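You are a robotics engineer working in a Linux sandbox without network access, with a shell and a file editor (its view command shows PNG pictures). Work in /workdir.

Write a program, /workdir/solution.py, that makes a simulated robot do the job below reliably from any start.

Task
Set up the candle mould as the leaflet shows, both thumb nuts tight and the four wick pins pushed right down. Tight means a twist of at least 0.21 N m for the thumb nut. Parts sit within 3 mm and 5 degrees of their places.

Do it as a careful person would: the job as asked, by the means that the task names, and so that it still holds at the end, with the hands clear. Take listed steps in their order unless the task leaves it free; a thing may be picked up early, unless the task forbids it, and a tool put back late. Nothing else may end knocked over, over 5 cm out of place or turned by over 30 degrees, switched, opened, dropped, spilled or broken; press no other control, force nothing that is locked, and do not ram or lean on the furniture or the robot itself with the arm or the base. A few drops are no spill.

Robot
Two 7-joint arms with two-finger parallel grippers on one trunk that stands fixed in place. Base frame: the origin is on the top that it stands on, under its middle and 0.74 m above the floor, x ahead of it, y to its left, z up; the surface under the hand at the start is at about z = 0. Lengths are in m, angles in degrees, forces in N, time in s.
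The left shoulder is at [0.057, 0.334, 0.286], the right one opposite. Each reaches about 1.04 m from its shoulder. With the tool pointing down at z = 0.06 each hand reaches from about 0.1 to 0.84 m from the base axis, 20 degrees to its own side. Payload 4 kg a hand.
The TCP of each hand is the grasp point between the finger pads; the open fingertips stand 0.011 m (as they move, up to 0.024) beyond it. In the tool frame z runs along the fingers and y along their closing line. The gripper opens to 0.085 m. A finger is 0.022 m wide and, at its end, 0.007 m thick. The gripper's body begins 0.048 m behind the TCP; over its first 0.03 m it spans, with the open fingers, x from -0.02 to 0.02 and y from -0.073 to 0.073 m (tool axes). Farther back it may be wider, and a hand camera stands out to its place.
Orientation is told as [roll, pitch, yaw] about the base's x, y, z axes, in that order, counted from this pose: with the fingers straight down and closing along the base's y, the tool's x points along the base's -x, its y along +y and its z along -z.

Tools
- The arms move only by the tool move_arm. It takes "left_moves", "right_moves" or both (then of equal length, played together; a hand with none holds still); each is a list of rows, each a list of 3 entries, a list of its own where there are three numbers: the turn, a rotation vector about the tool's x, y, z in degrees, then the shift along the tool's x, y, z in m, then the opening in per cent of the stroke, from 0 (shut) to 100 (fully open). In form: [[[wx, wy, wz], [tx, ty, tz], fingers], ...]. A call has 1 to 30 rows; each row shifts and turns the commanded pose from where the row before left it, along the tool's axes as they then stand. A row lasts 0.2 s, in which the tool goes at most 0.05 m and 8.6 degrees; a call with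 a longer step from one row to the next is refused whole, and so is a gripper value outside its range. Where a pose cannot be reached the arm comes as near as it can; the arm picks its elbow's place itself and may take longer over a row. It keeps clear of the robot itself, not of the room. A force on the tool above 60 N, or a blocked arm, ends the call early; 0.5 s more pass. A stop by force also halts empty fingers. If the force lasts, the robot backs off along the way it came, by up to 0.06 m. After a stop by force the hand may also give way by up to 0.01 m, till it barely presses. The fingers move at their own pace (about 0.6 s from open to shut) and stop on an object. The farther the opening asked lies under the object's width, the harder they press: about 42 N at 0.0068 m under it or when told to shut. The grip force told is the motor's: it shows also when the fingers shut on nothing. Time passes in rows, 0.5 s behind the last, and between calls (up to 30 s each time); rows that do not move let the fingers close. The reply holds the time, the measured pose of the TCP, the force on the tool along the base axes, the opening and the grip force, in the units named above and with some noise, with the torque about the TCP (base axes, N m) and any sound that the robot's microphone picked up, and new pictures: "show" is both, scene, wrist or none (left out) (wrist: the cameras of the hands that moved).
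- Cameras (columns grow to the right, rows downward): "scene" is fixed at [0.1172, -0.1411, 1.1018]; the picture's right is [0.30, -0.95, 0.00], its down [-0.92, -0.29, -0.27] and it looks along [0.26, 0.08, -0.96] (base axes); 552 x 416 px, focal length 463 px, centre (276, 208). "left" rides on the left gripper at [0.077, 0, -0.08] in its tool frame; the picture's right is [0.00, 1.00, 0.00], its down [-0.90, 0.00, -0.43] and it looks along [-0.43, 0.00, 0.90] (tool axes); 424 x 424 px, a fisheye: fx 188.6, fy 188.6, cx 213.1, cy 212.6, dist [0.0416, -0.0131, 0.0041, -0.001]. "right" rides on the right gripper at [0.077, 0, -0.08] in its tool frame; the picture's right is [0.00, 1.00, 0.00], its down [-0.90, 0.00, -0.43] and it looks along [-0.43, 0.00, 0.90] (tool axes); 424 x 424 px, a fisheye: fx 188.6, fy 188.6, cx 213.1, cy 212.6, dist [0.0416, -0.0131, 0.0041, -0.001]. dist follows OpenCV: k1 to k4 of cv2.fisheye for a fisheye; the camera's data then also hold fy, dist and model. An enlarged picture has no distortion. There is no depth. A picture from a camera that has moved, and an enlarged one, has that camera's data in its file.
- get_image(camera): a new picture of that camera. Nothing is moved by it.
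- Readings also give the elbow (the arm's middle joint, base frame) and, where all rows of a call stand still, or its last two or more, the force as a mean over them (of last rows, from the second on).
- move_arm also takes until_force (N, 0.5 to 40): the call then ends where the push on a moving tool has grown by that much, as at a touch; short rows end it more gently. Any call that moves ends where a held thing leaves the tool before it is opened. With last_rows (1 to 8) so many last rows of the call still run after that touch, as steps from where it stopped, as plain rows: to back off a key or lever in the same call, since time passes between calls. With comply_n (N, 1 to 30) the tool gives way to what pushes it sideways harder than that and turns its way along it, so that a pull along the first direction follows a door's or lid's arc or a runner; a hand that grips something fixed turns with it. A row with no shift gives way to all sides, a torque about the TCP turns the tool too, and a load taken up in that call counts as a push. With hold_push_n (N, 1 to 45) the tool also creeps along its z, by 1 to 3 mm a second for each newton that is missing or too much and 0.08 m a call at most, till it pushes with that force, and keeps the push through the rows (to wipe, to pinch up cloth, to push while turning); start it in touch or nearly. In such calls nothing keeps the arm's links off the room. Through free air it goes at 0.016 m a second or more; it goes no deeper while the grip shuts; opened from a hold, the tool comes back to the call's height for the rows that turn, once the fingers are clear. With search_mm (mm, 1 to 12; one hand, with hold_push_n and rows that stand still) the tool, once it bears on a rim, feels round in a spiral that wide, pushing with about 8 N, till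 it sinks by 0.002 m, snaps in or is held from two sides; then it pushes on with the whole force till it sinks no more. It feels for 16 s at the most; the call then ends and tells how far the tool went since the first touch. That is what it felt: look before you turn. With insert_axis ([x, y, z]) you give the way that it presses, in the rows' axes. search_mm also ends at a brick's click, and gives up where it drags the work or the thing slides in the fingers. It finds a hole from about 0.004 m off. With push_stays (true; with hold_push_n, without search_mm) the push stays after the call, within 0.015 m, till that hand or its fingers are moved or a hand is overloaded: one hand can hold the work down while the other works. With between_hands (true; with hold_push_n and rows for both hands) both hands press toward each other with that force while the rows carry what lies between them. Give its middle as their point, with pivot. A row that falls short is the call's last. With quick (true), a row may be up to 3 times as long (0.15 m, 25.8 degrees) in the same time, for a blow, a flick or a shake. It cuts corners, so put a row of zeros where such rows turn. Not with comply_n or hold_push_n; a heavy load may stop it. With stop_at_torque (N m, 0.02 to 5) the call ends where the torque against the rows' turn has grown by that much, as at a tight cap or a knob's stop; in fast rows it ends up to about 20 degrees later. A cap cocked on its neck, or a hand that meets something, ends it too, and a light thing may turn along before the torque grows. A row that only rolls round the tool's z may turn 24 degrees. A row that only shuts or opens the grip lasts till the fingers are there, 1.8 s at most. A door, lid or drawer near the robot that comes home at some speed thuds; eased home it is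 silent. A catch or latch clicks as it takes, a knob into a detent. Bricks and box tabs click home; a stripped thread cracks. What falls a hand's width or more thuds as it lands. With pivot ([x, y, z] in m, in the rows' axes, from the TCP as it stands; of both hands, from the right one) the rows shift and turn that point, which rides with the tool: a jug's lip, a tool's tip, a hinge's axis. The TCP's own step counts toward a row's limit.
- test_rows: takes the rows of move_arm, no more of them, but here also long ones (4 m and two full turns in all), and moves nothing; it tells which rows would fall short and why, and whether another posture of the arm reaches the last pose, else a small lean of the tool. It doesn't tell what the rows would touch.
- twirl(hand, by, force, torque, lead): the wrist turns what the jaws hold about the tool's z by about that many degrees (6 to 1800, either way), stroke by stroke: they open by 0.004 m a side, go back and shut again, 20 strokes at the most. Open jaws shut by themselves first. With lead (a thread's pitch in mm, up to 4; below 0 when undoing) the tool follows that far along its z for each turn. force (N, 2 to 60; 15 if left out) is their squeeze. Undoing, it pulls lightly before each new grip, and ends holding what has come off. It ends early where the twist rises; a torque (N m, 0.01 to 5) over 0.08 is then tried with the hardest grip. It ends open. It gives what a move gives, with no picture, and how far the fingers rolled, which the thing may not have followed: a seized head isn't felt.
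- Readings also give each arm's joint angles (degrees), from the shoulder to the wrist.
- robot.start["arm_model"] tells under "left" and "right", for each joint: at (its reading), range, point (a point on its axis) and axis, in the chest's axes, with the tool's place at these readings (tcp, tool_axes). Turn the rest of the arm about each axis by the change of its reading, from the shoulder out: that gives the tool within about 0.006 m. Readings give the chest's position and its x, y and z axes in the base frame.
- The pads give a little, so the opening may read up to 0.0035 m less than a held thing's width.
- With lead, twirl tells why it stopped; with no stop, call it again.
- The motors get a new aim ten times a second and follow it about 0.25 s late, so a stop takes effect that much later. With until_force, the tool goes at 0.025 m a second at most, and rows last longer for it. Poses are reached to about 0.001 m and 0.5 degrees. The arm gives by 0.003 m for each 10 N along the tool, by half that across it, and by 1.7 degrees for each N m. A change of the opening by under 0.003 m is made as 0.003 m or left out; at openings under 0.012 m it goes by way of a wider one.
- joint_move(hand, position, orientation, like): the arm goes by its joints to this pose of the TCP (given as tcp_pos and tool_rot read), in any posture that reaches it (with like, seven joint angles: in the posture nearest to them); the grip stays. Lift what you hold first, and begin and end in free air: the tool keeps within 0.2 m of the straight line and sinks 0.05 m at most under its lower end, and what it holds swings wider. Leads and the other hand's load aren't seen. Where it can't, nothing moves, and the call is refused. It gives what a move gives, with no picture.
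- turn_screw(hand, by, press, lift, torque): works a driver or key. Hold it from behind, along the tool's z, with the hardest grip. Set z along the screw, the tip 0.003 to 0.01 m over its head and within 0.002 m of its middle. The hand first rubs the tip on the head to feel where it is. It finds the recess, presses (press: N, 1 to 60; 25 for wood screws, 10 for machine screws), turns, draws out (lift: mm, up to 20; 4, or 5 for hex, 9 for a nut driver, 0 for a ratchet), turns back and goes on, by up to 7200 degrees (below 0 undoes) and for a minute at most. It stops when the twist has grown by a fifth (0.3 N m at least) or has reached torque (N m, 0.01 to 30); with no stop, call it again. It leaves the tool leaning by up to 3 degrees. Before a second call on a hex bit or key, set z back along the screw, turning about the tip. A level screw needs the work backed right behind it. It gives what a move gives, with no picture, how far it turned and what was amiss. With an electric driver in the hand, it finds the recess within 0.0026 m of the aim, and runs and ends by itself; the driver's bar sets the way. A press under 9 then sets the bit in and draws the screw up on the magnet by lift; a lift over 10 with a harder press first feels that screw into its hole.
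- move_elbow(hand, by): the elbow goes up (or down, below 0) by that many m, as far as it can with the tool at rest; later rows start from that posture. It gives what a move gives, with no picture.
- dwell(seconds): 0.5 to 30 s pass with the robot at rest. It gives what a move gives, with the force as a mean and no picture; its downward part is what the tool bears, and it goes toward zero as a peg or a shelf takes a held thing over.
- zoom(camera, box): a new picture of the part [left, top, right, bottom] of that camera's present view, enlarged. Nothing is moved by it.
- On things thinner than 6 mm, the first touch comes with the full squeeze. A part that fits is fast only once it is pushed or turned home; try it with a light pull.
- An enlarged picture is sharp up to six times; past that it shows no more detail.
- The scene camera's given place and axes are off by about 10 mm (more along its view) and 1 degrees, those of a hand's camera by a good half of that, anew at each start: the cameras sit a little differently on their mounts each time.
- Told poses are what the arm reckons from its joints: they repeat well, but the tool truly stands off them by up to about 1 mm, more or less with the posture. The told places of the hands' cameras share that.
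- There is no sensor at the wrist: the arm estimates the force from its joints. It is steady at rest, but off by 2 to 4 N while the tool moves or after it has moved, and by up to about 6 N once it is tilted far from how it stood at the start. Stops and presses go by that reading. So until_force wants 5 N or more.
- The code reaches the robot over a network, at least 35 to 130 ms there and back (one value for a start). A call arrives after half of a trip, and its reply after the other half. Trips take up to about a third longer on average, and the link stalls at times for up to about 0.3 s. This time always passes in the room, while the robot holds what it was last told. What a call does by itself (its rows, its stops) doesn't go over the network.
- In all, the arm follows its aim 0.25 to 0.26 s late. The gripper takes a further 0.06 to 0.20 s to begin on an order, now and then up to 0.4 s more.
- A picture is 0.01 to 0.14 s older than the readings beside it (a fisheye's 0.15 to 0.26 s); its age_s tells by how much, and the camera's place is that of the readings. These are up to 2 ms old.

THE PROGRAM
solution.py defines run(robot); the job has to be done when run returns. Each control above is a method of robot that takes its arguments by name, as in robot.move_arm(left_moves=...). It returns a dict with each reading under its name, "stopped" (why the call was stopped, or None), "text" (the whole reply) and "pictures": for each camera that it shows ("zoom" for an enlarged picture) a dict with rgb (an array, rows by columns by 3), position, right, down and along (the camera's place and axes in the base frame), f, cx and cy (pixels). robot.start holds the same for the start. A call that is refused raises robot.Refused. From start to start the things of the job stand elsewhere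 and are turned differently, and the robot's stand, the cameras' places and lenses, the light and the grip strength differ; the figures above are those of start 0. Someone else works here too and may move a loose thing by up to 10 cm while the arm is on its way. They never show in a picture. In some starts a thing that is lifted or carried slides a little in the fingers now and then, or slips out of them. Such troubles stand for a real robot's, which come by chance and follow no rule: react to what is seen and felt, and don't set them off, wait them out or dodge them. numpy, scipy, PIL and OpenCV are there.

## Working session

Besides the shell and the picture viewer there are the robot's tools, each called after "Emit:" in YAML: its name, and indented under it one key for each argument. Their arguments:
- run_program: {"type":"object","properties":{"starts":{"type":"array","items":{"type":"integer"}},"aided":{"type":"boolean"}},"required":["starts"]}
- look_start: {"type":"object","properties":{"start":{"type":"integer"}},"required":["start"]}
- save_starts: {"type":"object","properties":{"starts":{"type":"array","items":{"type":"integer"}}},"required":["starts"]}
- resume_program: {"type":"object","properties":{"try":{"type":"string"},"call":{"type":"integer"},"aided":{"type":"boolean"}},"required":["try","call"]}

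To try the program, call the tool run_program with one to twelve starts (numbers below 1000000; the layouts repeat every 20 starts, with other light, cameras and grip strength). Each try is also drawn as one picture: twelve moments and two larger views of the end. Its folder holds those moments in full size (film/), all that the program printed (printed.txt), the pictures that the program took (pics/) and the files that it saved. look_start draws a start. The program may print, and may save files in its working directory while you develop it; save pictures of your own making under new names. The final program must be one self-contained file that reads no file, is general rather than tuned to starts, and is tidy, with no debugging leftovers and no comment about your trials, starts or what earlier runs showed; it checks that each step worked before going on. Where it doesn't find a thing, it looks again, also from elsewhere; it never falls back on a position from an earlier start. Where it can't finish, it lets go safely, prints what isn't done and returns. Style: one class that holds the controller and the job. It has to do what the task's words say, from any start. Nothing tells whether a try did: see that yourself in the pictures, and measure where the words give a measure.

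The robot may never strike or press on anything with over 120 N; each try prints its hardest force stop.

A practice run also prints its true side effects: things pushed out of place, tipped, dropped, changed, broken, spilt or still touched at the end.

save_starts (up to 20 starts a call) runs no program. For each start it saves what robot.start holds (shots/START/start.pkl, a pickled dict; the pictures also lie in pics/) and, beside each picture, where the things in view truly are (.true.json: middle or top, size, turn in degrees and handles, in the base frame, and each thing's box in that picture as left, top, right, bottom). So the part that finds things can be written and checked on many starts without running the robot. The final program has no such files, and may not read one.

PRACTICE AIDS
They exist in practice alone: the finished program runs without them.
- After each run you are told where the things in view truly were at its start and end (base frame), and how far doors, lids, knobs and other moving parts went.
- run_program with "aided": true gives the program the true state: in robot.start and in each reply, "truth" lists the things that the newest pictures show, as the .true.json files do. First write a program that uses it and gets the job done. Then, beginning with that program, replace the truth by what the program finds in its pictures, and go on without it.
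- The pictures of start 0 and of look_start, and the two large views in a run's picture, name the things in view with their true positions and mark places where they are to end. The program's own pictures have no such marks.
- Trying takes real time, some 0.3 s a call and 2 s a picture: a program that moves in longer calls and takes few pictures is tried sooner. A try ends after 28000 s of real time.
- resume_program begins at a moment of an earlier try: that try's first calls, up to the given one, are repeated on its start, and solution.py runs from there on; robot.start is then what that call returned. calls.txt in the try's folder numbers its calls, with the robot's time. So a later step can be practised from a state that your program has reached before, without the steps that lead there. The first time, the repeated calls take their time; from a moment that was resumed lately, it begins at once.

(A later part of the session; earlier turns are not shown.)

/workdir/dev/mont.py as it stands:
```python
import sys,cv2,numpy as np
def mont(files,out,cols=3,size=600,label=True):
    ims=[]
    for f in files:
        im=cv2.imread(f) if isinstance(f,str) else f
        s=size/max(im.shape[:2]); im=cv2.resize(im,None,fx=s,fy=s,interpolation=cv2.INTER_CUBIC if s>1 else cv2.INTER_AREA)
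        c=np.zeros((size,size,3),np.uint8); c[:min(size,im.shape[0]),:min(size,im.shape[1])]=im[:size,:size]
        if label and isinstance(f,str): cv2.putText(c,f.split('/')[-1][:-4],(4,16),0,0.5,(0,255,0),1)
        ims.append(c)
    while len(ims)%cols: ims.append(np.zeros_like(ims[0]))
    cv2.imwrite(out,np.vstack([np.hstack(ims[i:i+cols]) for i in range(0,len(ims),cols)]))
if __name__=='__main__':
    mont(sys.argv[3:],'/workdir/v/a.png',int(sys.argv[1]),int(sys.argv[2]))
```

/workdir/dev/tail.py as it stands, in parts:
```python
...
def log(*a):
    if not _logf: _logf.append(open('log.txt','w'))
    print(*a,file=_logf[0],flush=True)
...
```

Emit:
run_program:
  starts: [133,135,139,126,100,136,138,146,149]
  aided: true

```text
start 133: the program ran to its end; ended at 3478 s after 1971 calls; force stops 0; side effects: carousel leaflet was pushed out of place; picture: runs/020_start133/film.png
truly, at the start (base frame, m): mould base middle [0.392, 0.076, 0.083], turned -92.0 degrees; silicone plug middle [0.17, 0.105, 0.013], turned 102.0 degrees; mould tube middle [0.378, 0.389, 0.045], turned 7.0 degrees; wick pin middle [0.441, -0.192, 0.084], turned -90.0 degrees; silicone plug middle [0.182, 0.35, 0.013], turned -161.0 degrees; mould tube middle [0.532, 0.417, 0.045], turned 14.0 degrees; wick pin middle [0.441, -0.231, 0.084], turned -90.0 degrees; silicone plug middle [0.305, 0.463, 0.013], turned 166.0 degrees; mould tube middle [0.268, 0.334, 0.045], turned 105.0 degrees; wick pin middle [0.441, -0.27, 0.084], turned -90.0 degrees; silicone plug middle [0.345, 0.316, 0.013], turned -99.0 degrees; mould tube middle [0.45, 0.455, 0.045], turned 122.0 degrees; wick pin middle [0.441, -0.309, 0.084], turned -90.0 degrees; pouring plate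 middle [0.255, 0.05, 0.019], turned -90.0 degrees; pin guide bar middle [0.469, 0.053, 0.017], turned -91.0 degrees; spacer middle [0.342, -0.336, 0.01], turned -42.0 degrees
truly, at the end (base frame, m): mould base middle [0.392, 0.076, 0.083], turned -92.0 degrees; mould tube middle [0.391, 0.045, 0.071], turned -25.0 degrees; wick pin middle [0.391, 0.046, 0.097], turned -82.0 degrees; mould tube middle [0.389, -0.014, 0.071], turned -27.0 degrees; wick pin middle [0.389, -0.014, 0.097], turned -75.0 degrees; mould tube middle [0.395, 0.166, 0.071], turned 76.0 degrees; wick pin middle [0.397, 0.228, 0.19], turned 10.0 degrees; silicone plug middle [0.393, 0.106, 0.025], turned -82.0 degrees; mould tube middle [0.393, 0.105, 0.071], turned 70.0 degrees; wick pin middle [0.393, 0.106, 0.097], turned -82.0 degrees; pouring plate middle [0.392, 0.076, 0.118], turned -92.0 degrees; pin guide bar middle [0.392, 0.076, 0.149], turned -92.0 degrees; thumb nut middle [0.387, -0.062, 0.168], turned -55.0 degrees; thumb nut middle [0.396, 0.214, 0.168], turned 113.0 degrees
                   orientation=orientation.tolist(), like=np.degrees(end).tolist()))
                                          ^^^^^^^^^^^^^^^^^^^^^^^^^^^^^^^^^^^^^^^^^^^^^^^^^^^^^^^^^^^^^^^^
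  File "solution.py", line 2002, in g
    if time.time()-_t0>MAXREAL[0]: raise SystemExit('real time is up')
                                   ^^^^^^^^^^^^^^^^^^^^^^^^^^^^^^^^^^^
SystemExit: real time is up

built 17 MB 726

start 135: the program ran to its end; ended at 1136 s after 712 calls; force stops 0; side effects: none; picture: runs/020_start135/film.png
truly, at the start (base frame, m): mould base middle [0.353, 0.11, 0.083], turned 93.0 degrees; silicone plug middle [0.145, 0.08, 0.013], turned 87.0 degrees; mould tube middle [0.494, 0.46, 0.045], turned -80.0 degrees; wick pin middle [0.441, -0.092, 0.084], turned -90.0 degrees; silicone plug middle [0.086, 0.249, 0.013], turned -81.0 degrees; mould tube middle [0.328, 0.308, 0.045], turned 179.0 degrees; wick pin middle [0.441, -0.131, 0.084], turned -90.0 degrees; silicone plug middle [0.35, 0.388, 0.013], turned -161.0 degrees; mould tube middle [0.346, 0.56, 0.045], turned -157.0 degrees; wick pin middle [0.441, -0.17, 0.084], turned -90.0 degrees; silicone plug middle [0.449, 0.347, 0.013], turned 34.0 degrees; mould tube middle [0.292, 0.463, 0.045], turned 144.0 degrees; wick pin middle [0.441, -0.209, 0.084], turned -90.0 degrees; pouring plate middle [0.255, 0.15, 0.019], turned -90.0 degrees; pin guide bar middle [0.475, 0.15, 0.017], turned -90.0 degrees; spacer middle [0.64, -0.066, 0.01], turned -68.0 degrees
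truly, at the end (base frame, m): mould base middle [0.353, 0.11, 0.083], turned 93.0 degrees; silicone plug middle [0.354, 0.08, 0.025], turned 140.0 degrees; mould tube middle [0.354, 0.08, 0.071], turned -87.0 degrees; wick pin middle [0.358, 0.02, 0.097], turned -84.0 degrees; silicone plug middle [0.348, 0.2, 0.025], turned -76.0 degrees; mould tube middle [0.358, 0.021, 0.071], turned 122.0 degrees; wick pin middle [0.355, 0.08, 0.097], turned -82.0 degrees; silicone plug middle [0.351, 0.14, 0.025], turned -165.0 degrees; mould tube middle [0.348, 0.199, 0.071], turned 86.0 degrees; wick pin middle [0.352, 0.14, 0.097], turned -74.0 degrees; silicone plug middle [0.358, 0.02, 0.025], turned 28.0 degrees; mould tube middle [0.351, 0.14, 0.071], turned 138.0 degrees; wick pin middle [0.349, 0.2, 0.097], turned -26.0 degrees; pouring plate middle [0.353, 0.11, 0.118], turned -87.0 degrees; pin guide bar middle [0.353, 0.11, 0.149], turned -87.0 degrees; spacer middle [0.36, -0.027, 0.134], turned -23.0 degrees
built 18 MB 410

start 139: the program ran to its end; ended at 3394 s after 1753 calls; force stops 0; side effects: none; picture: runs/020_start139/film.png
truly, at the start (base frame, m): mould base middle [0.346, -0.078, 0.083], turned 141.0 degrees; silicone plug middle [0.197, -0.237, 0.013], turned 18.0 degrees; mould tube middle [0.106, -0.01, 0.045], turned 162.0 degrees; wick pin middle [0.589, -0.248, 0.084], turned -45.0 degrees; silicone plug middle [0.342, 0.249, 0.013], turned -27.0 degrees; mould tube middle [0.179, 0.08, 0.045], turned 34.0 degrees; wick pin middle [0.617, -0.276, 0.084], turned -45.0 degrees; silicone plug middle [0.161, -0.069, 0.013], turned 70.0 degrees; mould tube middle [0.21, 0.145, 0.045], turned 139.0 degrees;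 wick pin middle [0.644, -0.303, 0.084], turned -45.0 degrees; silicone plug middle [0.126, -0.139, 0.013], turned -43.0 degrees; mould tube middle [0.01, 0.101, 0.045], turned 39.0 degrees; wick pin middle [0.672, -0.331, 0.084], turned -45.0 degrees; pouring plate middle [0.3, -0.427, 0.007], turned -62.0 degrees; pin guide bar middle [0.442, -0.053, 0.017], turned -45.0 degrees; spacer middle [0.497, -0.261, 0.01], turned -179.0 degrees
truly, at the end (base frame, m): mould base middle [0.347, -0.078, 0.083], turned 141.0 degrees; silicone plug middle [0.416, -0.135, 0.025], turned 49.0 degrees; mould tube middle [0.277, -0.021, 0.071], turned 163.0 degrees; wick pin middle [0.574, -0.148, 0.005], turned 46.0 degrees; silicone plug middle [0.277, -0.022, 0.025], turned -56.0 degrees; mould tube middle [0.416, -0.135, 0.071], turned 85.0 degrees; silicone plug middle [0.324, -0.059, 0.025], turned 91.0 degrees; mould tube middle [0.37, -0.097, 0.071], turned 179.0 degrees; wick pin middle [0.417, -0.135, 0.097], turned 8.0 degrees; silicone plug middle [0.37, -0.097, 0.025], turned 7.0 degrees; mould tube middle [0.323, -0.059, 0.071], turned 88.0 degrees; wick pin middle [0.672, -0.331, 0.084], turned -45.0 degrees; pouring plate middle [0.347, -0.078, 0.118], turned -39.0 degrees; pin guide bar middle [0.347, -0.078, 0.149], turned -39.0 degrees; spacer middle [0.454, -0.166, 0.134], turned -179.0 degrees; spacer middle [0.24, 0.01, 0.134], turned -167.0 degrees
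Stopped: no pin can be reached. Not done: 3 x pin
built 15 MB 723

start 126: the program ran to its end; ended at 1571 s after 836 calls; force stops 0; side effects: none; picture: runs/020_start126/film.png
truly, at the start (base frame, m): mould base middle [0.354, 0.138, 0.083], turned -93.0 degrees; silicone plug middle [0.144, 0.387, 0.013], turned -135.0 degrees; mould tube middle [0.225, 0.407, 0.045], turned 127.0 degrees; wick pin middle [0.441, -0.142, 0.084], turned -90.0 degrees; silicone plug middle [0.274, 0.34, 0.013], turned -93.0 degrees; mould tube middle [0.385, 0.364, 0.045], turned -97.0 degrees; wick pin middle [0.441, -0.181, 0.084], turned -90.0 degrees; silicone plug middle [0.114, 0.229, 0.013], turned -152.0 degrees; mould tube middle [0.373, 0.467, 0.045], turned -70.0 degrees; wick pin middle [0.441, -0.22, 0.084], turned -90.0 degrees; silicone plug middle [0.561, 0.426, 0.013], turned 127.0 degrees; mould tube middle [0.483, 0.336, 0.045], turned 95.0 degrees; wick pin middle [0.441, -0.259, 0.084], turned -90.0 degrees; pouring plate middle [0.255, 0.1, 0.019], turned -90.0 degrees; pin guide bar middle [0.462, 0.104, 0.017], turned -93.0 degrees; spacer middle [0.209, -0.336, 0.01], turned -97.0 degrees
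truly, at the end (base frame, m): mould base middle [0.354, 0.138, 0.083], turned -93.0 degrees; silicone plug middle [0.359, 0.229, 0.025], turned -136.0 degrees; mould tube middle [0.358, 0.229, 0.071], turned 154.0 degrees; wick pin middle [0.441, -0.142, 0.084], turned -90.0 degrees; silicone plug middle [0.356, 0.169, 0.025], turned -55.0 degrees; mould tube middle [0.353, 0.108, 0.071], turned -100.0 degrees; wick pin middle [0.441, -0.181, 0.084], turned -90.0 degrees; silicone plug middle [0.353, 0.108, 0.025], turned 119.0 degrees; mould tube middle [0.355, 0.169, 0.071], turned -73.0 degrees; wick pin middle [0.441, -0.22, 0.084], turned -90.0 degrees; silicone plug middle [0.35, 0.048, 0.025], turned 114.0 degrees; mould tube middle [0.35, 0.048, 0.071], turned 82.0 degrees; wick pin middle [0.441, -0.259, 0.084], turned -90.0 degrees; pouring plate middle [0.354, 0.138, 0.118], turned -93.0 degrees; pin guide bar middle [0.354, 0.138, 0.149], turned -93.0 degrees; thumb nut middle [0.079, -0.011, 0.008], turned -22.0 degrees
Stopped: no nut can be reached. Not done: 1 x nut, 4 x pin
built 13 MB 531

start 100: the program ran to its end; ended at 3497 s after 1657 calls; force stops 0; side effects: none; picture: runs/020_start100/film.png
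truly, at the start (base frame, m): mould base middle [0.385, -0.04, 0.083], turned -89.0 degrees; silicone plug middle [0.203, 0.024, 0.013], turned 124.0 degrees; mould tube middle [0.264, 0.1, 0.045], turned 3.0 degrees; wick pin middle [0.441, -0.292, 0.084], turned -90.0 degrees; silicone plug middle [0.2, 0.194, 0.013], turned 34.0 degrees; mould tube middle [0.398, 0.214, 0.045], turned 1.0 degrees; wick pin middle [0.441, -0.331, 0.084], turned -90.0 degrees; silicone plug middle [0.232, 0.36, 0.013], turned 62.0 degrees; mould tube middle [0.573, 0.207, 0.045], turned 45.0 degrees; wick pin middle [0.442, -0.37, 0.084], turned -90.0 degrees; silicone plug middle [0.385, 0.374, 0.013], turned -57.0 degrees; mould tube middle [0.302, 0.265, 0.045], turned -175.0 degrees; wick pin middle [0.442, -0.409, 0.084], turned -90.0 degrees; pouring plate middle [0.19, -0.206, 0.007], turned -89.0 degrees; pin guide bar middle [0.475, -0.05, 0.017], turned -90.0 degrees; spacer middle [0.338, -0.231, 0.01], turned 49.0 degrees
truly, at the end (base frame, m): mould base middle [0.385, -0.04, 0.083], turned -89.0 degrees; mould tube middle [0.387, -0.13, 0.071], turned -22.0 degrees; wick pin middle [0.387, -0.07, 0.097], turned -89.0 degrees; silicone plug middle [0.384, -0.011, 0.025], turned -24.0 degrees; mould tube middle [0.386, -0.071, 0.071], turned -9.0 degrees; wick pin middle [0.387, -0.13, 0.097], turned -87.0 degrees; silicone plug middle [0.383, 0.05, 0.025], turned 107.0 degrees; mould tube middle [0.385, -0.011, 0.071], turned 36.0 degrees; wick pin middle [0.334, -0.007, 0.073], turned -24.0 degrees; silicone plug middle [0.387, -0.131, 0.025], turned -67.0 degrees; mould tube middle [0.383, 0.05, 0.071], turned 176.0 degrees; wick pin middle [0.385, -0.01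, 0.097], turned -87.0 degrees; pouring plate middle [0.385, -0.04, 0.118], turned -89.0 degrees; pin guide bar middle [0.386, -0.04, 0.149], turned -89.0 degrees; spacer middle [0.382, 0.098, 0.134], turned 130.0 degrees; spacer middle [0.388, -0.178, 0.134], turned -81.0 degrees
                   orientation=orientation.tolist(), like=np.degrees(end).tolist()))
                                          ^^^^^^^^^^^^^^^^^^^^^^^^^^^^^^^^^^^^^^^^^^^^^^^^^^^^^^^^^^^^^^^^
  File "solution.py", line 2002, in g
    if time.time()-_t0>MAXREAL[0]: raise SystemExit('real time is up')
                                   ^^^^^^^^^^^^^^^^^^^^^^^^^^^^^^^^^^^
SystemExit: real time is up

built 17 MB 739

start 136: the program ran to its end; ended at 3282 s after 1862 calls; force stops 0; side effects: mould pin0 is still touched; mould nut1 is still touched; picture: runs/020_start136/film.png
truly, at the start (base frame, m): mould base middle [0.349, 0.069, 0.083], turned -87.0 degrees; silicone plug middle [0.271, 0.364, 0.013], turned 123.0 degrees; mould tube middle [0.368, 0.311, 0.045], turned -41.0 degrees; wick pin middle [0.441, -0.192, 0.084], turned -90.0 degrees; silicone plug middle [0.634, 0.285, 0.013], turned -22.0 degrees; mould tube middle [0.068, 0.222, 0.045], turned 117.0 degrees; wick pin middle [0.441, -0.231, 0.084], turned -90.0 degrees; silicone plug middle [0.163, 0.035, 0.013], turned -146.0 degrees; mould tube middle [0.231, 0.271, 0.045], turned 102.0 degrees; wick pin middle [0.441, -0.27, 0.084], turned -90.0 degrees; silicone plug middle [0.177, 0.193, 0.013], turned -39.0 degrees; mould tube middle [0.492, 0.293, 0.045], turned 177.0 degrees; wick pin middle [0.441, -0.309, 0.084], turned -90.0 degrees; pouring plate middle [0.255, 0.05, 0.019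], turned -90.0 degrees; pin guide bar middle [0.464, 0.054, 0.017], turned -85.0 degrees; spacer middle [0.431, -0.424, 0.01], turned -117.0 degrees
truly, at the end (base frame, m): mould base middle [0.35, 0.069, 0.083], turned -87.0 degrees; silicone plug middle [0.345, 0.159, 0.025], turned 125.0 degrees; mould tube middle [0.345, 0.159, 0.071], turned 138.0 degrees; silicone plug middle [0.348, 0.099, 0.025], turned -29.0 degrees; mould tube middle [0.348, 0.099, 0.071], turned 60.0 degrees; mould tube middle [0.354, -0.02, 0.071], turned 45.0 degrees; silicone plug middle [0.351, 0.039, 0.025], turned -97.0 degrees; mould tube middle [0.351, 0.039, 0.071], turned 170.0 degrees; wick pin middle [0.394, -0.081, 0.024], turned 171.0 degrees; pouring plate middle [0.349, 0.069, 0.118], turned -87.0 degrees; pin guide bar middle [0.35, 0.07, 0.149], turned -87.0 degrees; spacer middle [0.343, 0.207, 0.134], turned 81.0 degrees; spacer middle [0.358, -0.069, 0.134], turned 74.0 degrees; thumb nut middle [0.343, 0.207, 0.168], turned -162.0 degrees; thumb nut middle [0.357, -0.069, 0.168], turned 138.0 degrees; mould leaflet middle [0.632, 0.021, 0.133], turned -87.0 degrees
end
    reply = self.call('move_arm', **{arm.name + '_moves': rows[first:first + 30]}, **options)
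  File "solution.py", line 967, in call
    reply = getattr(self.robot, control)(**arguments)
  File "solution.py", line 2002, in g
    if time.time()-_t0>MAXREAL[0]: raise SystemExit('real time is up')
                                   ^^^^^^^^^^^^^^^^^^^^^^^^^^^^^^^^^^^
SystemExit: real time is up

built 14 MB 743

start 138: the program ran to its end; ended at 2209 s after 1409 calls; force stops 0; side effects: mould pin3 is still touched; picture: runs/020_start138/film.png
truly, at the start (base frame, m): mould base middle [0.354, 0.057, 0.083], turned -89.0 degrees; silicone plug middle [0.151, 0.284, 0.013], turned -141.0 degrees; mould tube middle [0.161, 0.411, 0.045], turned 85.0 degrees; wick pin middle [0.441, -0.142, 0.084], turned -90.0 degrees; silicone plug middle [0.341, 0.388, 0.013], turned -58.0 degrees; mould tube middle [0.466, 0.347, 0.045], turned -169.0 degrees; wick pin middle [0.441, -0.181, 0.084], turned -90.0 degrees; silicone plug middle [0.157, 0.008, 0.013], turned 78.0 degrees; mould tube middle [0.414, 0.431, 0.045], turned 74.0 degrees; wick pin middle [0.441, -0.22, 0.084], turned -90.0 degrees; silicone plug middle [0.533, 0.364, 0.013], turned -125.0 degrees; mould tube middle [0.255, 0.338, 0.045], turned -156.0 degrees; wick pin middle [0.441, -0.259, 0.084], turned -90.0 degrees; pouring plate middle [0.255, 0.1, 0.019], turned -90.0 degrees; pin guide bar middle [0.475, 0.1, 0.017], turned -90.0 degrees; spacer middle [0.538, -0.179, 0.01], turned 147.0 degrees
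truly, at the end (base frame, m): mould base middle [0.354, 0.057, 0.083], turned -89.0 degrees; silicone plug middle [0.352, 0.147, 0.025], turned 159.0 degrees; mould tube middle [0.352, 0.147, 0.071], turned 26.0 degrees; wick pin middle [0.356, -0.032, 0.097], turned -137.0 degrees; silicone plug middle [0.356, -0.033, 0.025], turned -178.0 degrees; mould tube middle [0.356, -0.033, 0.071], turned 131.0 degrees; wick pin middle [0.406, 0.02, 0.005], turned -178.0 degrees; silicone plug middle [0.355, 0.027, 0.025], turned 129.0 degrees; mould tube middle [0.355, 0.027, 0.071], turned 64.0 degrees; wick pin middle [0.355, 0.028, 0.097], turned -89.0 degrees; silicone plug middle [0.354, 0.087, 0.025], turned 165.0 degrees; mould tube middle [0.353, 0.088, 0.071], turned -145.0 degrees; wick pin middle [0.066, -0.594, 0.334], turned -112.0 degrees; pouring plate middle [0.354, 0.057, 0.118], turned -89.0 degrees; pin guide bar middle [0.354, 0.058, 0.149], turned -89.0 degrees; spacer middle [0.35, 0.195, 0.134], turned -161.0 degrees
Stopped: the pin sticks above its seat. Not done: 2 x pin
built 16 MB 475

start 146: the program ran to its end; ended at 1148 s after 654 calls; force stops 0; side effects: none; picture: runs/020_start146/film.png
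truly, at the start (base frame, m): mould base middle [0.354, 0.139, 0.083], turned -93.0 degrees; silicone plug middle [0.144, 0.387, 0.013], turned -135.0 degrees; mould tube middle [0.224, 0.407, 0.045], turned 127.0 degrees; wick pin middle [0.441, -0.142, 0.084], turned -90.0 degrees; silicone plug middle [0.274, 0.341, 0.013], turned -93.0 degrees; mould tube middle [0.385, 0.365, 0.045], turned -97.0 degrees; wick pin middle [0.441, -0.181, 0.084], turned -90.0 degrees; silicone plug middle [0.114, 0.229, 0.013], turned -152.0 degrees; mould tube middle [0.373, 0.467, 0.045], turned -70.0 degrees; wick pin middle [0.441, -0.22, 0.084], turned -90.0 degrees; silicone plug middle [0.561, 0.426, 0.013], turned 127.0 degrees; mould tube middle [0.483, 0.336, 0.045], turned 95.0 degrees; wick pin middle [0.441, -0.259, 0.084], turned -90.0 degrees; pouring plate middle [0.255, 0.1, 0.019], turned -90.0 degrees; pin guide bar middle [0.462, 0.104, 0.017], turned -93.0 degrees; spacer middle [0.209, -0.336, 0.01], turned -97.0 degrees
truly, at the end (base frame, m): mould base middle [0.354, 0.139, 0.083], turned -93.0 degrees; silicone plug middle [0.358, 0.229, 0.025], turned -166.0 degrees; mould tube middle [0.358, 0.229, 0.071], turned 113.0 degrees; wick pin middle [0.441, -0.142, 0.084], turned -90.0 degrees; silicone plug middle [0.352, 0.109, 0.025], turned -96.0 degrees; mould tube middle [0.353, 0.108, 0.071], turned -129.0 degrees; wick pin middle [0.441, -0.181, 0.084], turned -90.0 degrees; silicone plug middle [0.356, 0.168, 0.025], turned 156.0 degrees; mould tube middle [0.356, 0.168, 0.071], turned -174.0 degrees; wick pin middle [0.441, -0.22, 0.084], turned -90.0 degrees; silicone plug middle [0.35, 0.048, 0.025], turned 113.0 degrees; mould tube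 middle [0.351, 0.048, 0.071], turned 73.0 degrees; wick pin middle [0.441, -0.259, 0.084], turned -90.0 degrees; pouring plate middle [0.354, 0.139, 0.118], turned -93.0 degrees; pin guide bar middle [0.433, 0.109, 0.005], turned -93.0 degrees; spacer middle [0.361, 0.277, 0.134], turned -45.0 degrees
Stopped: no bar can be reached. Not done: 1 x bar, 2 x nut, 4 x pin
built 11 MB 413

start 149: the program ran to its end; ended at 3750 s after 1938 calls; force stops 0; side effects: carousel leaflet was pushed out of place; picture: runs/020_start149/film.png
truly, at the start (base frame, m): mould base middle [0.365, 0.34, 0.083], turned -89.0 degrees; silicone plug middle [0.17, 0.42, 0.013], turned 154.0 degrees; mould tube middle [0.22, 0.501, 0.045], turned -88.0 degrees; wick pin middle [0.441, 0.108, 0.084], turned -90.0 degrees; silicone plug middle [0.329, 0.578, 0.013], turned -82.0 degrees; mould tube middle [0.385, 0.706, 0.045], turned -80.0 degrees; wick pin middle [0.441, 0.069, 0.084], turned -90.0 degrees; silicone plug middle [0.44, 0.631, 0.013], turned 6.0 degrees; mould tube middle [0.209, 0.64, 0.045], turned -42.0 degrees; wick pin middle [0.441, 0.03, 0.084], turned -90.0 degrees; silicone plug middle [0.413, 0.544, 0.013], turned -74.0 degrees; mould tube middle [0.566, 0.649, 0.045], turned -166.0 degrees; wick pin middle [0.441, -0.009, 0.084], turned -90.0 degrees; pouring plate middle [0.076, 0.569, 0.007], turned 84.0 degrees; pin guide bar middle [0.474, 0.349, 0.017], turned -89.0 degrees; spacer middle [0.292, 0.016, 0.01], turned -124.0 degrees
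truly, at the end (base frame, m): mould base middle [0.365, 0.34, 0.083], turned -89.0 degrees; mould tube middle [0.367, 0.249, 0.071], turned -136.0 degrees; wick pin middle [0.43, 0.238, 0.005], turned 0.0 degrees; mould tube middle [0.366, 0.309, 0.071], turned -89.0 degrees; wick pin middle [0.368, 0.319, 0.159], turned -4.0 degrees; mould tube middle [0.365, 0.369, 0.071], turned -50.0 degrees; wick pin middle [0.366, 0.318, 0.166], turned -13.0 degrees; silicone plug middle [0.364, 0.369, 0.025], turned -91.0 degrees; mould tube middle [0.363, 0.429, 0.071], turned -144.0 degrees; wick pin middle [0.441, -0.009, 0.084], turned -90.0 degrees; pouring plate middle [0.365, 0.339, 0.118], turned 91.0 degrees; pin guide bar middle [0.365, 0.341, 0.149], turned -89.0 degrees; spacer middle [0.368, 0.202, 0.134], turned -122.0 degrees; thumb nut middle [0.362, 0.478, 0.168], turned 156.0 degrees; thumb nut middle [0.368, 0.202, 0.168], turned -4.0 degrees; spindle middle [0.46, -0.17, 0.095], turned 90.0 degrees
                   orientation=orientation.tolist(), like=np.degrees(end).tolist()))
                                          ^^^^^^^^^^^^^^^^^^^^^^^^^^^^^^^^^^^^^^^^^^^^^^^^^^^^^^^^^^^^^^^^
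  File "solution.py", line 2002, in g
    if time.time()-_t0>MAXREAL[0]: raise SystemExit('real time is up')
                                   ^^^^^^^^^^^^^^^^^^^^^^^^^^^^^^^^^^^
SystemExit: real time is up

built 14 MB 713
```

```bash
cd /workdir && cat > dev/brief.sh <<'E'
#!/bin/sh
# brief.sh run [from-line]
grep -n "^!!\|SEEK\|^  seek\|=====\|DROPPED\|TRUTH\|triangulate \(plug\|pin\|tube\|nut\|spacer\) #[0-9]* [TF]\|identify\|^  choose\|Traceback" runs/$1/log.txt | awk -F: -v f=${2:-0} '$1>=f' | awk '{k=$0; sub(/^[0-9]+:!! [a-z_]+: /,"",k); if ($0 ~ /!!/ && k==last) next; last=k; print}' | sed 's/RuntimeError //; s/=========== //; s/  */ /g' | cut -c1-${3:-135}
E
chmod +x dev/brief.sh; dev/brief.sh 020_start133 | grep -v "install.*done\|choose" | head -70
```

```text
138:!! travel: the plug has slipped out
142: SEEK plug [403.8 318. 12. ]
147: identify plug #180 at [403.8 318. 12. ] floor 0 cpu 8 [391.3 301.2 12.7] lean 0 askew False m0.90 n263
148: seek 9s plug [403.8 318. 12. ] missing 0
703:!! install: the pin is not on its seat
704: SEEK pin [394.8 166.3 18.8]
707: identify pin #715 at [394.8 166.3 18.8] floor 154 cpu 0 None
729: triangulate pin #743 False [-18. 202.7 152.7] lean 131
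743: triangulate pin #755 False [-27.3 288.2 171.4] lean 62
757: triangulate pin #767 False [ 30.7 229.6 181.1] lean 70
762:!! go_over: no hand can get over a place
777: triangulate pin #791 False [ -5.1 142.4 112.5] lean 97
780: identify pin #803 at [392. 204. 154.] floor 170 cpu 0 None
783: identify pin #807 at [472. -26. 154.] floor 0 cpu 0 None
806: triangulate pin #829 False [-39.4 220.2 136. ] lean 76
820: triangulate pin #841 False [ -5.2 242.2 145.3] lean 58
821:!! go_over: no hand can get over a place
825: identify pin #854 at [402. -72. 154.] floor 124 cpu 0 None
843: triangulate pin #869 False [ 12.4 526.6 110.3] lean 63
857: triangulate pin #881 False [-22.5 565.8 111.9] lean 130
871: triangulate pin #893 False [ 69.9 429. 183.8] lean 55
892: triangulate pin #918 False [-18.8 249.5 128. ] lean 68
893:!! travel: there is no free way for the left arm
911: triangulate pin #935 False [ -17.3 -188.7 149.3] lean 44
928: triangulate pin #950 False [ 4. 573.8 169.9] lean 59
951: triangulate pin #979 False [-10.7 580. 128.1] lean 41
955: identify pin #994 at [414. 228. 154.] floor 124 cpu 0 None
958: identify pin #998 at [442. -16. 154.] floor 0 cpu 0 None
981: triangulate pin #1016 False [234.6 -15.3 22.3] lean 51
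997: triangulate pin #1035 False [ 652.6 -540.1 0.3] lean 93
1001: identify pin #1048 at [412. 144. 154.] floor 124 cpu 0 None
1020: triangulate pin #1065 False [-37.7 623.2 71. ] lean 62
1025: identify pin #1079 at [444. -60. 154.] floor 0 cpu 0 None
1028: identify pin #1083 at [500. 104. 154.] floor 0 cpu 0 None
1047: triangulate pin #1100 False [ -15.7 -283.3 190.3] lean 87
1062: triangulate pin #1113 False [ 458.4 -151.7 157.6] lean 140
1076: triangulate pin #1125 False [ 551.1 -375.3 144. ] lean 21
1080:!! go_over: no hand can get over a place
1094: triangulate pin #1147 False [ 558.5 -359.9 5.9] lean 92
1109: triangulate pin #1159 False [ 643.2 -562.9 83.1] lean 26
1113: identify pin #1173 at [432. 118. 154.] floor 20 cpu 0 None
1114: seek 141s pin [394.8 166.3 18.8] missing 1
1115:!! take: no pin is to be seen
1117: SEEK pin [391.5 76.3 -0.2]
1120: identify pin #1177 at [391.5 76.3 -0.2] floor 154 cpu 0 None
1142: triangulate pin #1205 False [-11.4 142.7 113. ] lean 104
1143:!! go_over: no hand can get over a place
1147: identify pin #1217 at [394. 204. 154.] floor 170 cpu 0 None
1150: identify pin #1221 at [472. -26. 154.] floor 0 cpu 0 None
1159: identify pin #1239 at [466. 154. 154.] floor 0 cpu 0 None
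1162: identify pin #1243 at [454. 176. 154.] floor 0 cpu 0 None
1165: identify pin #1247 at [472. 64. 154.] floor 0 cpu 0 None
1182:!! travel: the right arm refuses the way
1200: triangulate pin #1270 False [ 18. 262.3 157.5] lean 27
1217: triangulate pin #1286 False [ -39.5 -304.3 157.3] lean 61
1234: triangulate pin #1298 False [ -25.1 -108.2 149.6] lean 43
1253: triangulate pin #1326 False [-45.6 567.1 38.3] lean 47
1274: triangulate pin #1342 False [ -9.4 -160.4 172.6] lean 41
1278: identify pin #1359 at [414. 228. 154.] floor 124 cpu 0 None
1301: triangulate pin #1381 False [ 1.7 -191. 170.6] lean 19
1305: identify pin #1394 at [406. -68. 154.] floor 124 cpu 0 None
1308: identify pin #1398 at [444. -60. 154.] floor 0 cpu 0 None
1327: triangulate pin #1415 False [126.2 461.5 227.2] lean 51
1341: triangulate pin #1427 False [ 62.2 521.9 121.3] lean 119
1359: triangulate pin #1440 False [238.2 -10.5 -21.2] lean 51
1367: identify pin #1469 at [412. 144. 154.] floor 124 cpu 0 None
1389: triangulate pin #1478 False [ -76.8 -172.9 162.7] lean 60
1405: triangulate pin #1494 False [-128.7 -158.6 86.4] lean 115
1423: triangulate pin #1519 False [ -9.3 -212.2 177.7] lean 20
1438: triangulate pin #1532 False [ -24.3 -268.9 186.6] lean 37
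```

```bash
cd /workdir && for r in 133 135 139 126 100; do echo $r; grep -n "slipped out" runs/020_start$r/log.txt | awk -F: '{if ($1>l+6) print; l=$1}' | cut -c1-90; grep -c "^  choose" runs/020_start$r/log.txt; done
```

```text
133
138:!! travel: RuntimeError the plug has slipped out
19
135
19
139
560:!! lower: RuntimeError the pin has slipped out
19
126
73:!! fetch: RuntimeError the plug has slipped out
406:!! fetch: RuntimeError the plate has slipped out
23
100
133:!! fetch: RuntimeError the plug has slipped out
224:!! fetch: RuntimeError the plug has slipped out
25
```

```bash
cd /workdir && sed -n 655,704p runs/020_start133/log.txt | cut -c1-190
```

```text
      #665 t1076 move_ r until=15 [393.9 106.7 198.7] [ -0.2  -0.1 127.6] F[-2.8 -0.5 16. ] T[-49  -9   2] w0.0 g34 
      #666 t1078 move_ r hold_=45 [393.9 106.6 198.5] [ -0.8  -0.1 127.5] F[-8.1 -8.6 45.2] T[-74  -2   3] w0.0 g34 
      #667 t1079 move_ r  [393.8 106.6 198.7] [ -0.4   0.2 127.5] F[-3.7 -0.1 14.1] T[-48 -53 -15] w0.0 g34 
      #668 t1080 move_ r  [393.8 106.9 220.8] [ -0.4  -0.2 127.6] F[ 0.5 -0.9  0.1] T[ 13  -9 -20] w0.0 g35 
  install 6s =========== pin 30 done at call 668, t 1080, real 3299 cpu 154
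  choose 1s right cost 0.6 pick 0.0 put 0.0 w14 tilt 0 pin at [ 442.5 -269.8    6. ] lean 0
      #669 t1082 move_ r  [393.7 106.8 221.1] [ -0.4  -0.2 127.5] F[ 0.5 -1.   0. ] T[ 16 -13 -18] w25.9 g0 
      #670 t1086 joint r  [ 442.4 -269.2  225.2] [ 0.  -0.2 50.2] F[0.  1.7 1.1] T[-34  -2 -30] w25.9 g0 
    fit locate pin #672 [ 0.9 -1.   0. ][-0.2  1.6 -0. ] m0.83 n115
      #673 t1088 move_ r  [ 442.7 -271.4  224.9] [ 0.3  0.2 49.7] F[-0.5  2.3  2. ] T[-42 -13 -19] w25.9 g0 
      #674 t1090 move_ r until=9 [ 444.2 -270.6  199.2] [-0.3  0.2 50.2] F[-0.6  0.3  2.9] T[-16 -23   0] w25.9 g0 
    fit locate pin #675 [-0.1 -0.2  0.1][-0.3  1.7  0. ] m0.83 n109
      #676 t1092 move_ r until=9 [ 443. -271.  168.] [ 0.1 -0.1 50.2] F[-1.7 -1.2  3.3] T[ 21 -43   1] w25.9 g0 
      #677 t1093 move_ r  [ 443.  -270.9  168. ] [ 0.2 -0.1 49.7] F[-2.3 -1.3  4.3] T[ 19 -37  -4] w13.9 g44 
      #678 t1094 move_ r  [ 443.3 -270.7  188.8] [ 0.1 -0.1 49.7] F[-1.4  0.2 -0.9] T[  5 -26 -26] w13.9 g43 
      #679 t1096 move_ r  [ 441.7 -270.8  362.1] [ 0.1 -0.2 49.7] F[-0.9  1.9 -1.8] T[-17 -28 -30] w13.9 g44 
      #680 t1101 joint r  [395.2 166.8 362.3] [-0.2  0.  87.6] F[ 1.  -0.7  2.4] T[ 10 -19 -21] w13.9 g44 
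    fit look_in_hand pin #682 [-0.   0.   0.2][ 0.6 -0.  -0. ] m0.70 n112
    fit locate_base base #683 [ 0.7 -0.4  0.1][-0.  0. -0.] m0.83 n1297
      #685 t1104 move_ r  [395.2 166.7 361.3] [-0.2  0.  88.1] F[ 1.1 -0.3  2.8] T[  5  -8 -14] w13.9 g44 
    pin_swing #686 6.6
      #687 t1106 move_ r  [395.2 165.5 360.9] [-0.8 -6.5 87.9] F[-0.3  0.7  2.5] T[-19 -12 -20] w13.9 g44 
    pin_swing #688 8.0
      #689 t1107 move_ r  [395.  162.8 361. ] [ -0.8 -14.6  87.9] F[-1.4  1.6  0.6] T[-31 -31 -26] w13.9 g44 
    pin_swing #690 14.0
      #691 t1110 move_ r until=9 [394.6 160.8 321. ] [ -0.4 -28.8  87.9] F[-0.8  0.8  3.1] T[-33 -16 -21] w13.9 g44 
    fit look_in_hand pin #692 [ 0.  -0.   0.6][ 0.4  0.  -0. ] m0.25 n44
      #693 t1112 move_ r until=9 [395.3 159.4 317.4] [ -0.5 -28.3  87.9] F[-2.   1.2  2.1] T[-38 -36 -24] w13.9 g44 
      #694 t1113 move_ r until=9 [394.6 159.5 317.2] [ -0.4 -28.8  87.9] F[-1.6  0.6  2. ] T[-19 -20 -24] w13.9 g44 
      #695 t1114 move_ r until=9 [394.6 159.5 317.2] [ -0.4 -28.8  87.9] F[-1.6  0.5  2. ] T[-16 -19 -25] w13.9 g44 
      #696 t1115 move_ r until=9 [395.1 159.7 317. ] [ -1.1 -28.5  87.7] F[-2.9  0.4  0.8] T[ -5 -31 -37] w13.9 g44 
  line_up 0s pin [  1.5  -0.2 137.9]
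      #697 t1117 move_ r until=7 [394.9 159.7 303.5] [ -0.5 -28.4  87.9] F[-0.2  1.4  3.1] T[-34   1  -8] w13.9 g44 
    fit look_in_hand pin #698 [ 0.  -0.1  0.7][ 0.  0. -0.] m0.21 n37
  engage 1s pin nudge [ 0.  0. -0.][ 0. -0.  0.] at [ -0.3  -0.4 124.3]
      #699 t1124 move_ r until=7 [395.2 158.4 196.2] [ -0.4 -28.6  87.8] F[-0.5 -0.7  1.5] T[-11 -14 -25] w13.7 g44 stopped in row 30 (right hand): TOUCH
    fit look_in_hand pin #700 [-0.  -0.  -5.6][-0. -0. -0.] m0.24 n17
      #701 t1126 move_ r until=12 [396.  160.  183.9] [ -0.8 -29.4  88.1] F[-0.5  0.7  3.6] T[-39   2 -11] w13.7 g44 stopped in row 7 (right hand): TOUCH
    fit look_in_hand pin #702 [-0.   0.  -5.9][ 0. -0.  0.] m0.41 n24
  lower 0s pin[ 2.7 -1.5  4.9][-0.2 -0.8  0.1]
      #703 t1127 move_ r  [396.  160.1 183.8] [ -0.8 -29.4  88.1] F[-0.6  1.1  2.9] T[-38   1 -14] w23.5 g0 
      #704 t1128 move_ r  [396.1 160.1 204.3] [ -0.8 -29.4  88.1] F[ 0.5  1.7 -0.1] T[-27  -4 -43] w23.5 g0 
      #705 t1129 move_ r  [396.7 159.6 224.9] [ -0.8 -29.4  88.1] F[-1.   0.2 -0.1] T[ -5 -17 -48] w23.5 g0 
      #706 t1134 joint r  [395.2 167.2 225. ] [  0.   -0.2 179.7] F[1.  1.1 1.9] T[-20   8 -28] w23.5 g0 
      #708 t1136 move_ r  [395.1 167.3 225.1] [  -0.1   -0.2 -179.9] F[0.7 0.2 1.8] T[-14   4 -23] w85.2 g0 
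    fit locate_base base #709 [-0.8  0.5 -0.2][ 0.  -0.   0.1] m0.73 n934
    fit inspect pin #711 [  0.5  -0.8 -13.2][0.1 0.  0. ] m0.14 n9
  inspect 0s pin False
!! install: RuntimeError the pin is not on its seat
  SEEK pin [394.8 166.3  18.8]
```

```bash
cd /workdir && for r in 133 135 139 100 136 138 149; do echo "== $r"; grep "pin_swing\|engage.* pin \|lower.* pin\|inspect.*s pin\|install.*pin\|^!! \(lower\|engage\|press\|install\)\|DROPPED" runs/020_start$r/log.txt | sed 's/  */ /g; s/RuntimeError//; s/done at call.*//; s/pin_swing #/S/' | tr '\n' ';' | cut -c1-2200; echo; done
```

```text
== 133
!! install:  the plug has slipped out; S567 0.0; engage 0s pin nudge [0. 0. 0.][ 0. 0. -0.] at [ 0.6 -0.3 124.1]; lower 0s pin[-0.9 0.6 0.1][ 0.1 0.3 -0.2]; inspect 0s pin [ 0.6 -0.5 0.8][ 0. 0.1 -0. ]; install 7s =========== pin -90 ; S605 -0.8; engage 0s pin nudge [ 0. -0. 0.][-0. -0. 0.] at [ 0.1 -0.2 123.2]; lower 0s pin[ 0.9 0.3 -0. ][-0.1 0.2 -0.3]; inspect 0s pin [-0.5 -0. 0.6][-0. 0. 0.]; install 6s =========== pin -30 ; S643 1.0; S645 -1.6; S647 0.2; engage 1s pin nudge [-0. -0. 0.][ 0. 0. -0.] at [ -0.5 1.2 124.2]; lower 0s pin[-0.3 -2.1 0.2][-0.5 -0.1 -0.3]; inspect 0s pin [-0.5 -0.9 2.1][ 0.1 -0.1 0. ]; install 6s =========== pin 30 ; S686 6.6; S688 8.0; S690 14.0; engage 1s pin nudge [ 0. 0. -0.][ 0. -0. 0.] at [ -0.3 -0.4 124.3]; lower 0s pin[ 2.7 -1.5 4.9][-0.2 -0.8 0.1]; inspect 0s pin False;!! install:  the pin is not on its seat;!! install:  no pin is to be seen;!! install:  no pin is to be seen;

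== 135
 S573 -0.2; engage 0s pin nudge [ 0. 0. -0.][-0. -0. 0.] at [ 0.3 0.1 123.8]; lower 0s pin[-1.5 -1.5 0.6][-0. 0.1 0.2]; inspect 0s pin [ 1.2 1. -0.4][-0.1 0.1 -0. ]; install 6s =========== pin -90 ; S612 0.0; engage 0s pin nudge [0. 0. 0.][ 0. -0. 0.] at [ 0.4 -0.3 125.1]; lower 0s pin[-0.4 0.9 -0.3][ 0. -0. 0.1]; inspect 0s pin [ 0.1 -0.6 -0.3][ 0.1 -0. 0. ]; install 6s =========== pin -30 ; S649 -0.2; engage 0s pin nudge [-0. -0. 0.][-0. -0. 0.] at [ 0.5 0. 124.5]; lower 0s pin[-1.5 0.6 0.2][-0. 0.2 -0.1]; inspect 0s pin [-0.2 0.1 -1.3][0.1 0. 0. ]; install 5s =========== pin 30 ; S687 -0.8; engage 0s pin nudge [-0. 0. 0.][-0. -0. 0.] at [ 0.2 -0.5 123.8]; lower 0s pin[-0.8 -0.1 7.5][ 0.1 -0. -0.1]; inspect 0s pin [0.2 0.1 0. ][-0. 0. -0.]; install 5s =========== pin 90 ;

== 139
 S565 10.0; S567 12.0; S569 0.0; engage 0s pin nudge [0. 0. 0.][0. 0. 0.] at [ 0.1 0.9 124.5];!! lower:  the pin has slipped out;!! install:  the pin has slipped out; inspect 0s pin False;!! install:  the pin is not on its seat;!! install:  the pin is not where it was;!! install:  the mould is not where it was;!! install:  the pin is not where it was; S1716 1.0; S1718 0.0; engage 0s pin nudge [0. 0. 0.][-0. -0. 0.] at [ 0.6 0.8 124.1]; lower 0s pin[-1.2 0.3 -0.8][0.2 0.2 0. ]; inspect 0s pin [-1.2 0.6 -0.2][ 0. -0.2 -0. ]; install 3s =========== pin -90 ;!! install:  no pin can be reached;!! install:  no pin can be reached;!! install:  no pin can be reached;!! install:  no pin can be reached;!! install:  no pin can be reached;!! install:  no pin can be reached;!! install:  no pin can be reached;!! install:  no pin can be reached;!! install:  no pin can be reached;!! install:  no pin can be reached;!! install:  no pin can be reached;!! install:  no pin can be reached;!! install:  no pin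 can be reached;!! install:  no pin can be reached;

== 100
!! install:  the plug has slipped out;!! install:  the plug has slipped out; S726 0.4; engage 0s pin nudge [-0. 0. 0.][-0. 0. -0.] at [ -0.2 0.9 124.8]; lower 0s pin[ 1.6 -0.6 0.2][ 0. -0.3 -0.1]; inspect 0s pin [-0.1 0.9 0.3][-0.1 -0. -0. ]; install 6s =========== pin -90 ; S763 7.0; S765 -4.2; S767 -3.2; engage 1s pin nudge [0. 0. 0.][-0. 0. -0.] at [ -0.1 -0.1 124.6]; lower 0s pin[-0.3 0.4 0.4][-0. -0.1 -0.2]; inspect 0s pin [ 0.3 -1. 1.1][ 0.1 -0. -0. ]; install 6s =========== pin -30 ; S803 9.8; S805 12.4; S807 13.4; engage 1s pin nudge [-0. -0. -0.][-0. 0. 0.] at [ 0.5 0.7 123.4]; lower 0s pin[ 2.5 -0.6 2. ][ 0.1 -0.4 0.5]; inspect 0s pin False;!! install:  the pin is not on its seat; S1395 0.2; engage 0s pin nudge [0. 0. 0.][-0. -0. -0.] at [ 0.2 -0.5 124.5]; lower 0s pin[-0.3 -0.1 0.8][ 0. 0.1 -0.1]; inspect 0s pin [0.7 0.2 0.9][-0. 0.1 -0. ]; install 4s =========== pin 30 ;!! install:  no pin is to be seen;

== 136
!! install:  the tube has slipped out;!! install:  the tube is not where it was;!! install:  the tube is not where it was;DROPPED plate [313.1 53.1 224.9];!! install:  dropped on purpose;!! install:  the spacer has slipped out;!! install:  the spacer has slipped out;DROPPED pin [ 442.9 -201.7 363. ];!! install:  dropped on purpose; S964 7.0; S966 -0.4; S977 -0.8; S989 0.8; S1001 1.6; S1003 1.4; S1005 1.2; S1014 0.0; engage 2s pin nudge [-3.3 -3.1 0. ][ 0. 0. -0.] at [ -0.5 -0.2 124.6];!! lower:  the pin sticks above its seat;!! install:  the pin sticks above its seat; S1039 8.2; S1041 14.0; S1043 14.0; engage 1s pin nudge [0. 0. 0.][-0. 0. -0.] at [ 0.9 -0.7 123.9]; lower 1s pin[-1. 0.2 2.6][-0. -0. -0.3]; inspect 0s pin False;!! install:  the pin is not on its seat; S1585 14.0; S1587 14.0; S1589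 14.0; S1601 14.0; S1603 13.8; S1605 -0.2; S1617 0.0; S1629 -2.0; S1631 0.2; S1643 0.4; S1655 0.0; S1667 -2.0; S1669 0.4; S1681 -3.0; S1683 1.0; S1685 0.2; S1697 -1.6; S1699 0.6;!! engage:  the pin does not go in;!! install:  the pin does not go in; S1722 14.0; S1724 7.0; S1726 0.6; engage 0s pin nudge [0. 0. 0.][ 0. 0. -0.] at [ -0.5 0.2 124.2];!! lower:  the pin sticks above its seat;!! install:  the pin sticks above its seat; S1758 0.0; engage 0s pin nudge [ 0. 0. -0.][-0. 0. -0.] at [ -0.1 0.1 124.4];!! lower:  the pin sticks above its seat;!! install:  the pin sticks above its seat; S1787 0.0; engage 0s pin nudge [0. 0. 0.][ 0. -0. -0.] at [ 0.2 1. 124.6];!! lower:  the pin sticks above its seat;!! install:  the pin sticks above its seat; S1819 0.0; engage 0s pin nudge [0. 0. 0.][0. 0. 0.] at [ -0.3 -0.3 123.7];!! lower:  the pin sticks above its seat;!! install:  the pin sticks above its seat; S1851 0.0; engage 0s pin nudge [ 0. 0. -0.][-0. 0. 0.] at [ 0. -0.5 124.4];

== 138
DROPPED nut [ 297.6 -112.6 229.5];!! install:  dropped on purpose; S613 0.0; engage 0s pin nudge [ 0. -0. 0.][ 0. -0. -0.] at [ 0.8 0.1 124.1]; lower 0s pin[ 0.4 -0.3 -0.3][-0.3 -0. 0.2]; inspect 0s pin [-0.2 0.4 0.4][-0. -0. 0.]; install 6s =========== pin -90 ;DROPPED pin [386.4 -12.2 364.1];!! install:  dropped on purpose;!! install:  the pin is not where it was; S838 0.4; engage 0s pin nudge [0. 0. 0.][-0. -0. 0.] at [ 1. -0. 124.]; lower 0s pin[ 0.9 0.2 -1.1][ 0.2 -0.1 0. ]; inspect 0s pin [-0.1 0.6 0.4][-0. 0. -0.]; install 5s =========== pin -30 ; S877 9.4; S879 11.2; S881 11.4; S893 -0.4; S905 7.6; S907 0.0; S919 1.6; S921 -0.2; S933 -3.4; S935 0.4; S947 6.4; S949 0.4; S961 3.8; S963 0.2; S975 3.8; S977 0.6; S989 2.6; S991 0.0;!! engage:  the pin does not go in;!! install:  the pin does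 not go in; S1013 14.0; S1015 11.0; S1017 0.4; engage 1s pin nudge [ 0. -0. 0.][ 0. -0. 0.] at [ -0.9 -0.1 123.8];!! lower:  the pin sticks above its seat;!! install:  the pin sticks above its seat; S1047 0.2; engage 0s pin nudge [ 0. -0. 0.][0. 0. 0.] at [ 1. -0.7 123.8];!! lower:  the pin sticks above its seat;!! install:  the pin sticks above its seat; S1078 -0.2; engage 0s pin nudge [ 0. 0. -0.][ 0. 0. -0.] at [ 0.5 -0.5 123.6];!! lower:  the pin sticks above its seat;!! install:  the pin sticks above its seat; S1106 0.0; engage 0s pin nudge [0. 0. 0.][ 0. 0. -0.] at [ -0. -0.3 123.4];!! lower:  the pin sticks above its seat;!! install:  the pin sticks above its seat; S1137 0.0; engage 0s pin nudge [-0. 0. 0.][ 0. 0. -0.] at [ -0.3 -0. 124. ];!! lower:  the pin sticks above its seat;!! install:  the pin sticks above its seat; S1167 0.0; engage 0s pin nudge [0. 0. 0.][-0. -0. -0.] at [ 1.1 0.4 124. ];!! lower:  the pin sticks above its seat;!! install:  the pin sticks above its seat; S1198 0.0; engage 0s pin nudge [-0. -0. -0.][ 0. 0. -0.] at [ 0.1 -0.3 123.3];!! lower:  the pin sticks above its seat;!! install:  the pin sticks above its seat; S1228 0.2; engage 0s pin nudge [0. 0. 0.][ 0. -0. -0.] at [ -0.6 -0.6 124.8];!! lower:  the pin sticks above its seat;!! install:  the pin sticks above its seat; S1259 -0.2; engage 0s pin nudge [0. 0. 0.][ 0. -0. -0.] at [ 1. -0.3

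== 149
DROPPED pin [417.5 181.5 366.2];!! install:  dropped on purpose; S1178 6.6; S1180 8.2; S1182 9.8; engage 1s pin nudge [ 0. 0. -0.][ 0. -0. 0.] at [ -0.9 0. 124.6];!! lower:  the pin sticks above its seat;!! install:  the pin sticks above its seat; S1209 14.0; S1211 14.0; S1213 14.0; engage 1s pin nudge [ 0. -0. 0.][-0. -0. 0.] at [ 0.4 -0.7 123.6]; lower 0s pin[-0.1 -1. 9.8][ 0. 0.3 -0.4]; inspect 0s pin False;!! install:  the pin is not on its seat; S1796 7.2; S1798 8.2; S1800 9.4; engage 1s pin nudge [-0. 0. 0.][ 0. -0. -0.] at [ 0.2 -0.3 124.7];!! lower:  the pin sticks above its seat;!! install:  the pin sticks above its seat; S1828 9.0; S1830 10.0; S1832 11.0; engage 0s pin nudge [0. 0. 0.][-0. 0. -0.] at [ -0.1 -0.5 124.1]; lower 0s pin[ 1.3 -2.5 12. ][-0.3 -0.4 -0.2]; inspect 0s pin False;!! install:  the pin is not on its seat;
```

```bash
cd /workdir && R=runs/020_start; python dev/mont.py 4 380 ${R}133/p0567.jpg ${R}133/p0686.jpg ${R}133/p0688.jpg ${R}139/p0565.jpg ${R}100/p0763.jpg ${R}100/p0803.jpg ${R}138/p0877.jpg ${R}149/p1178.jpg ${R}136/p0964.jpg ${R}135/p0573.jpg ${R}133/f0682.jpg ${R}100/p0765.jpg
```

```text
(no output)
```

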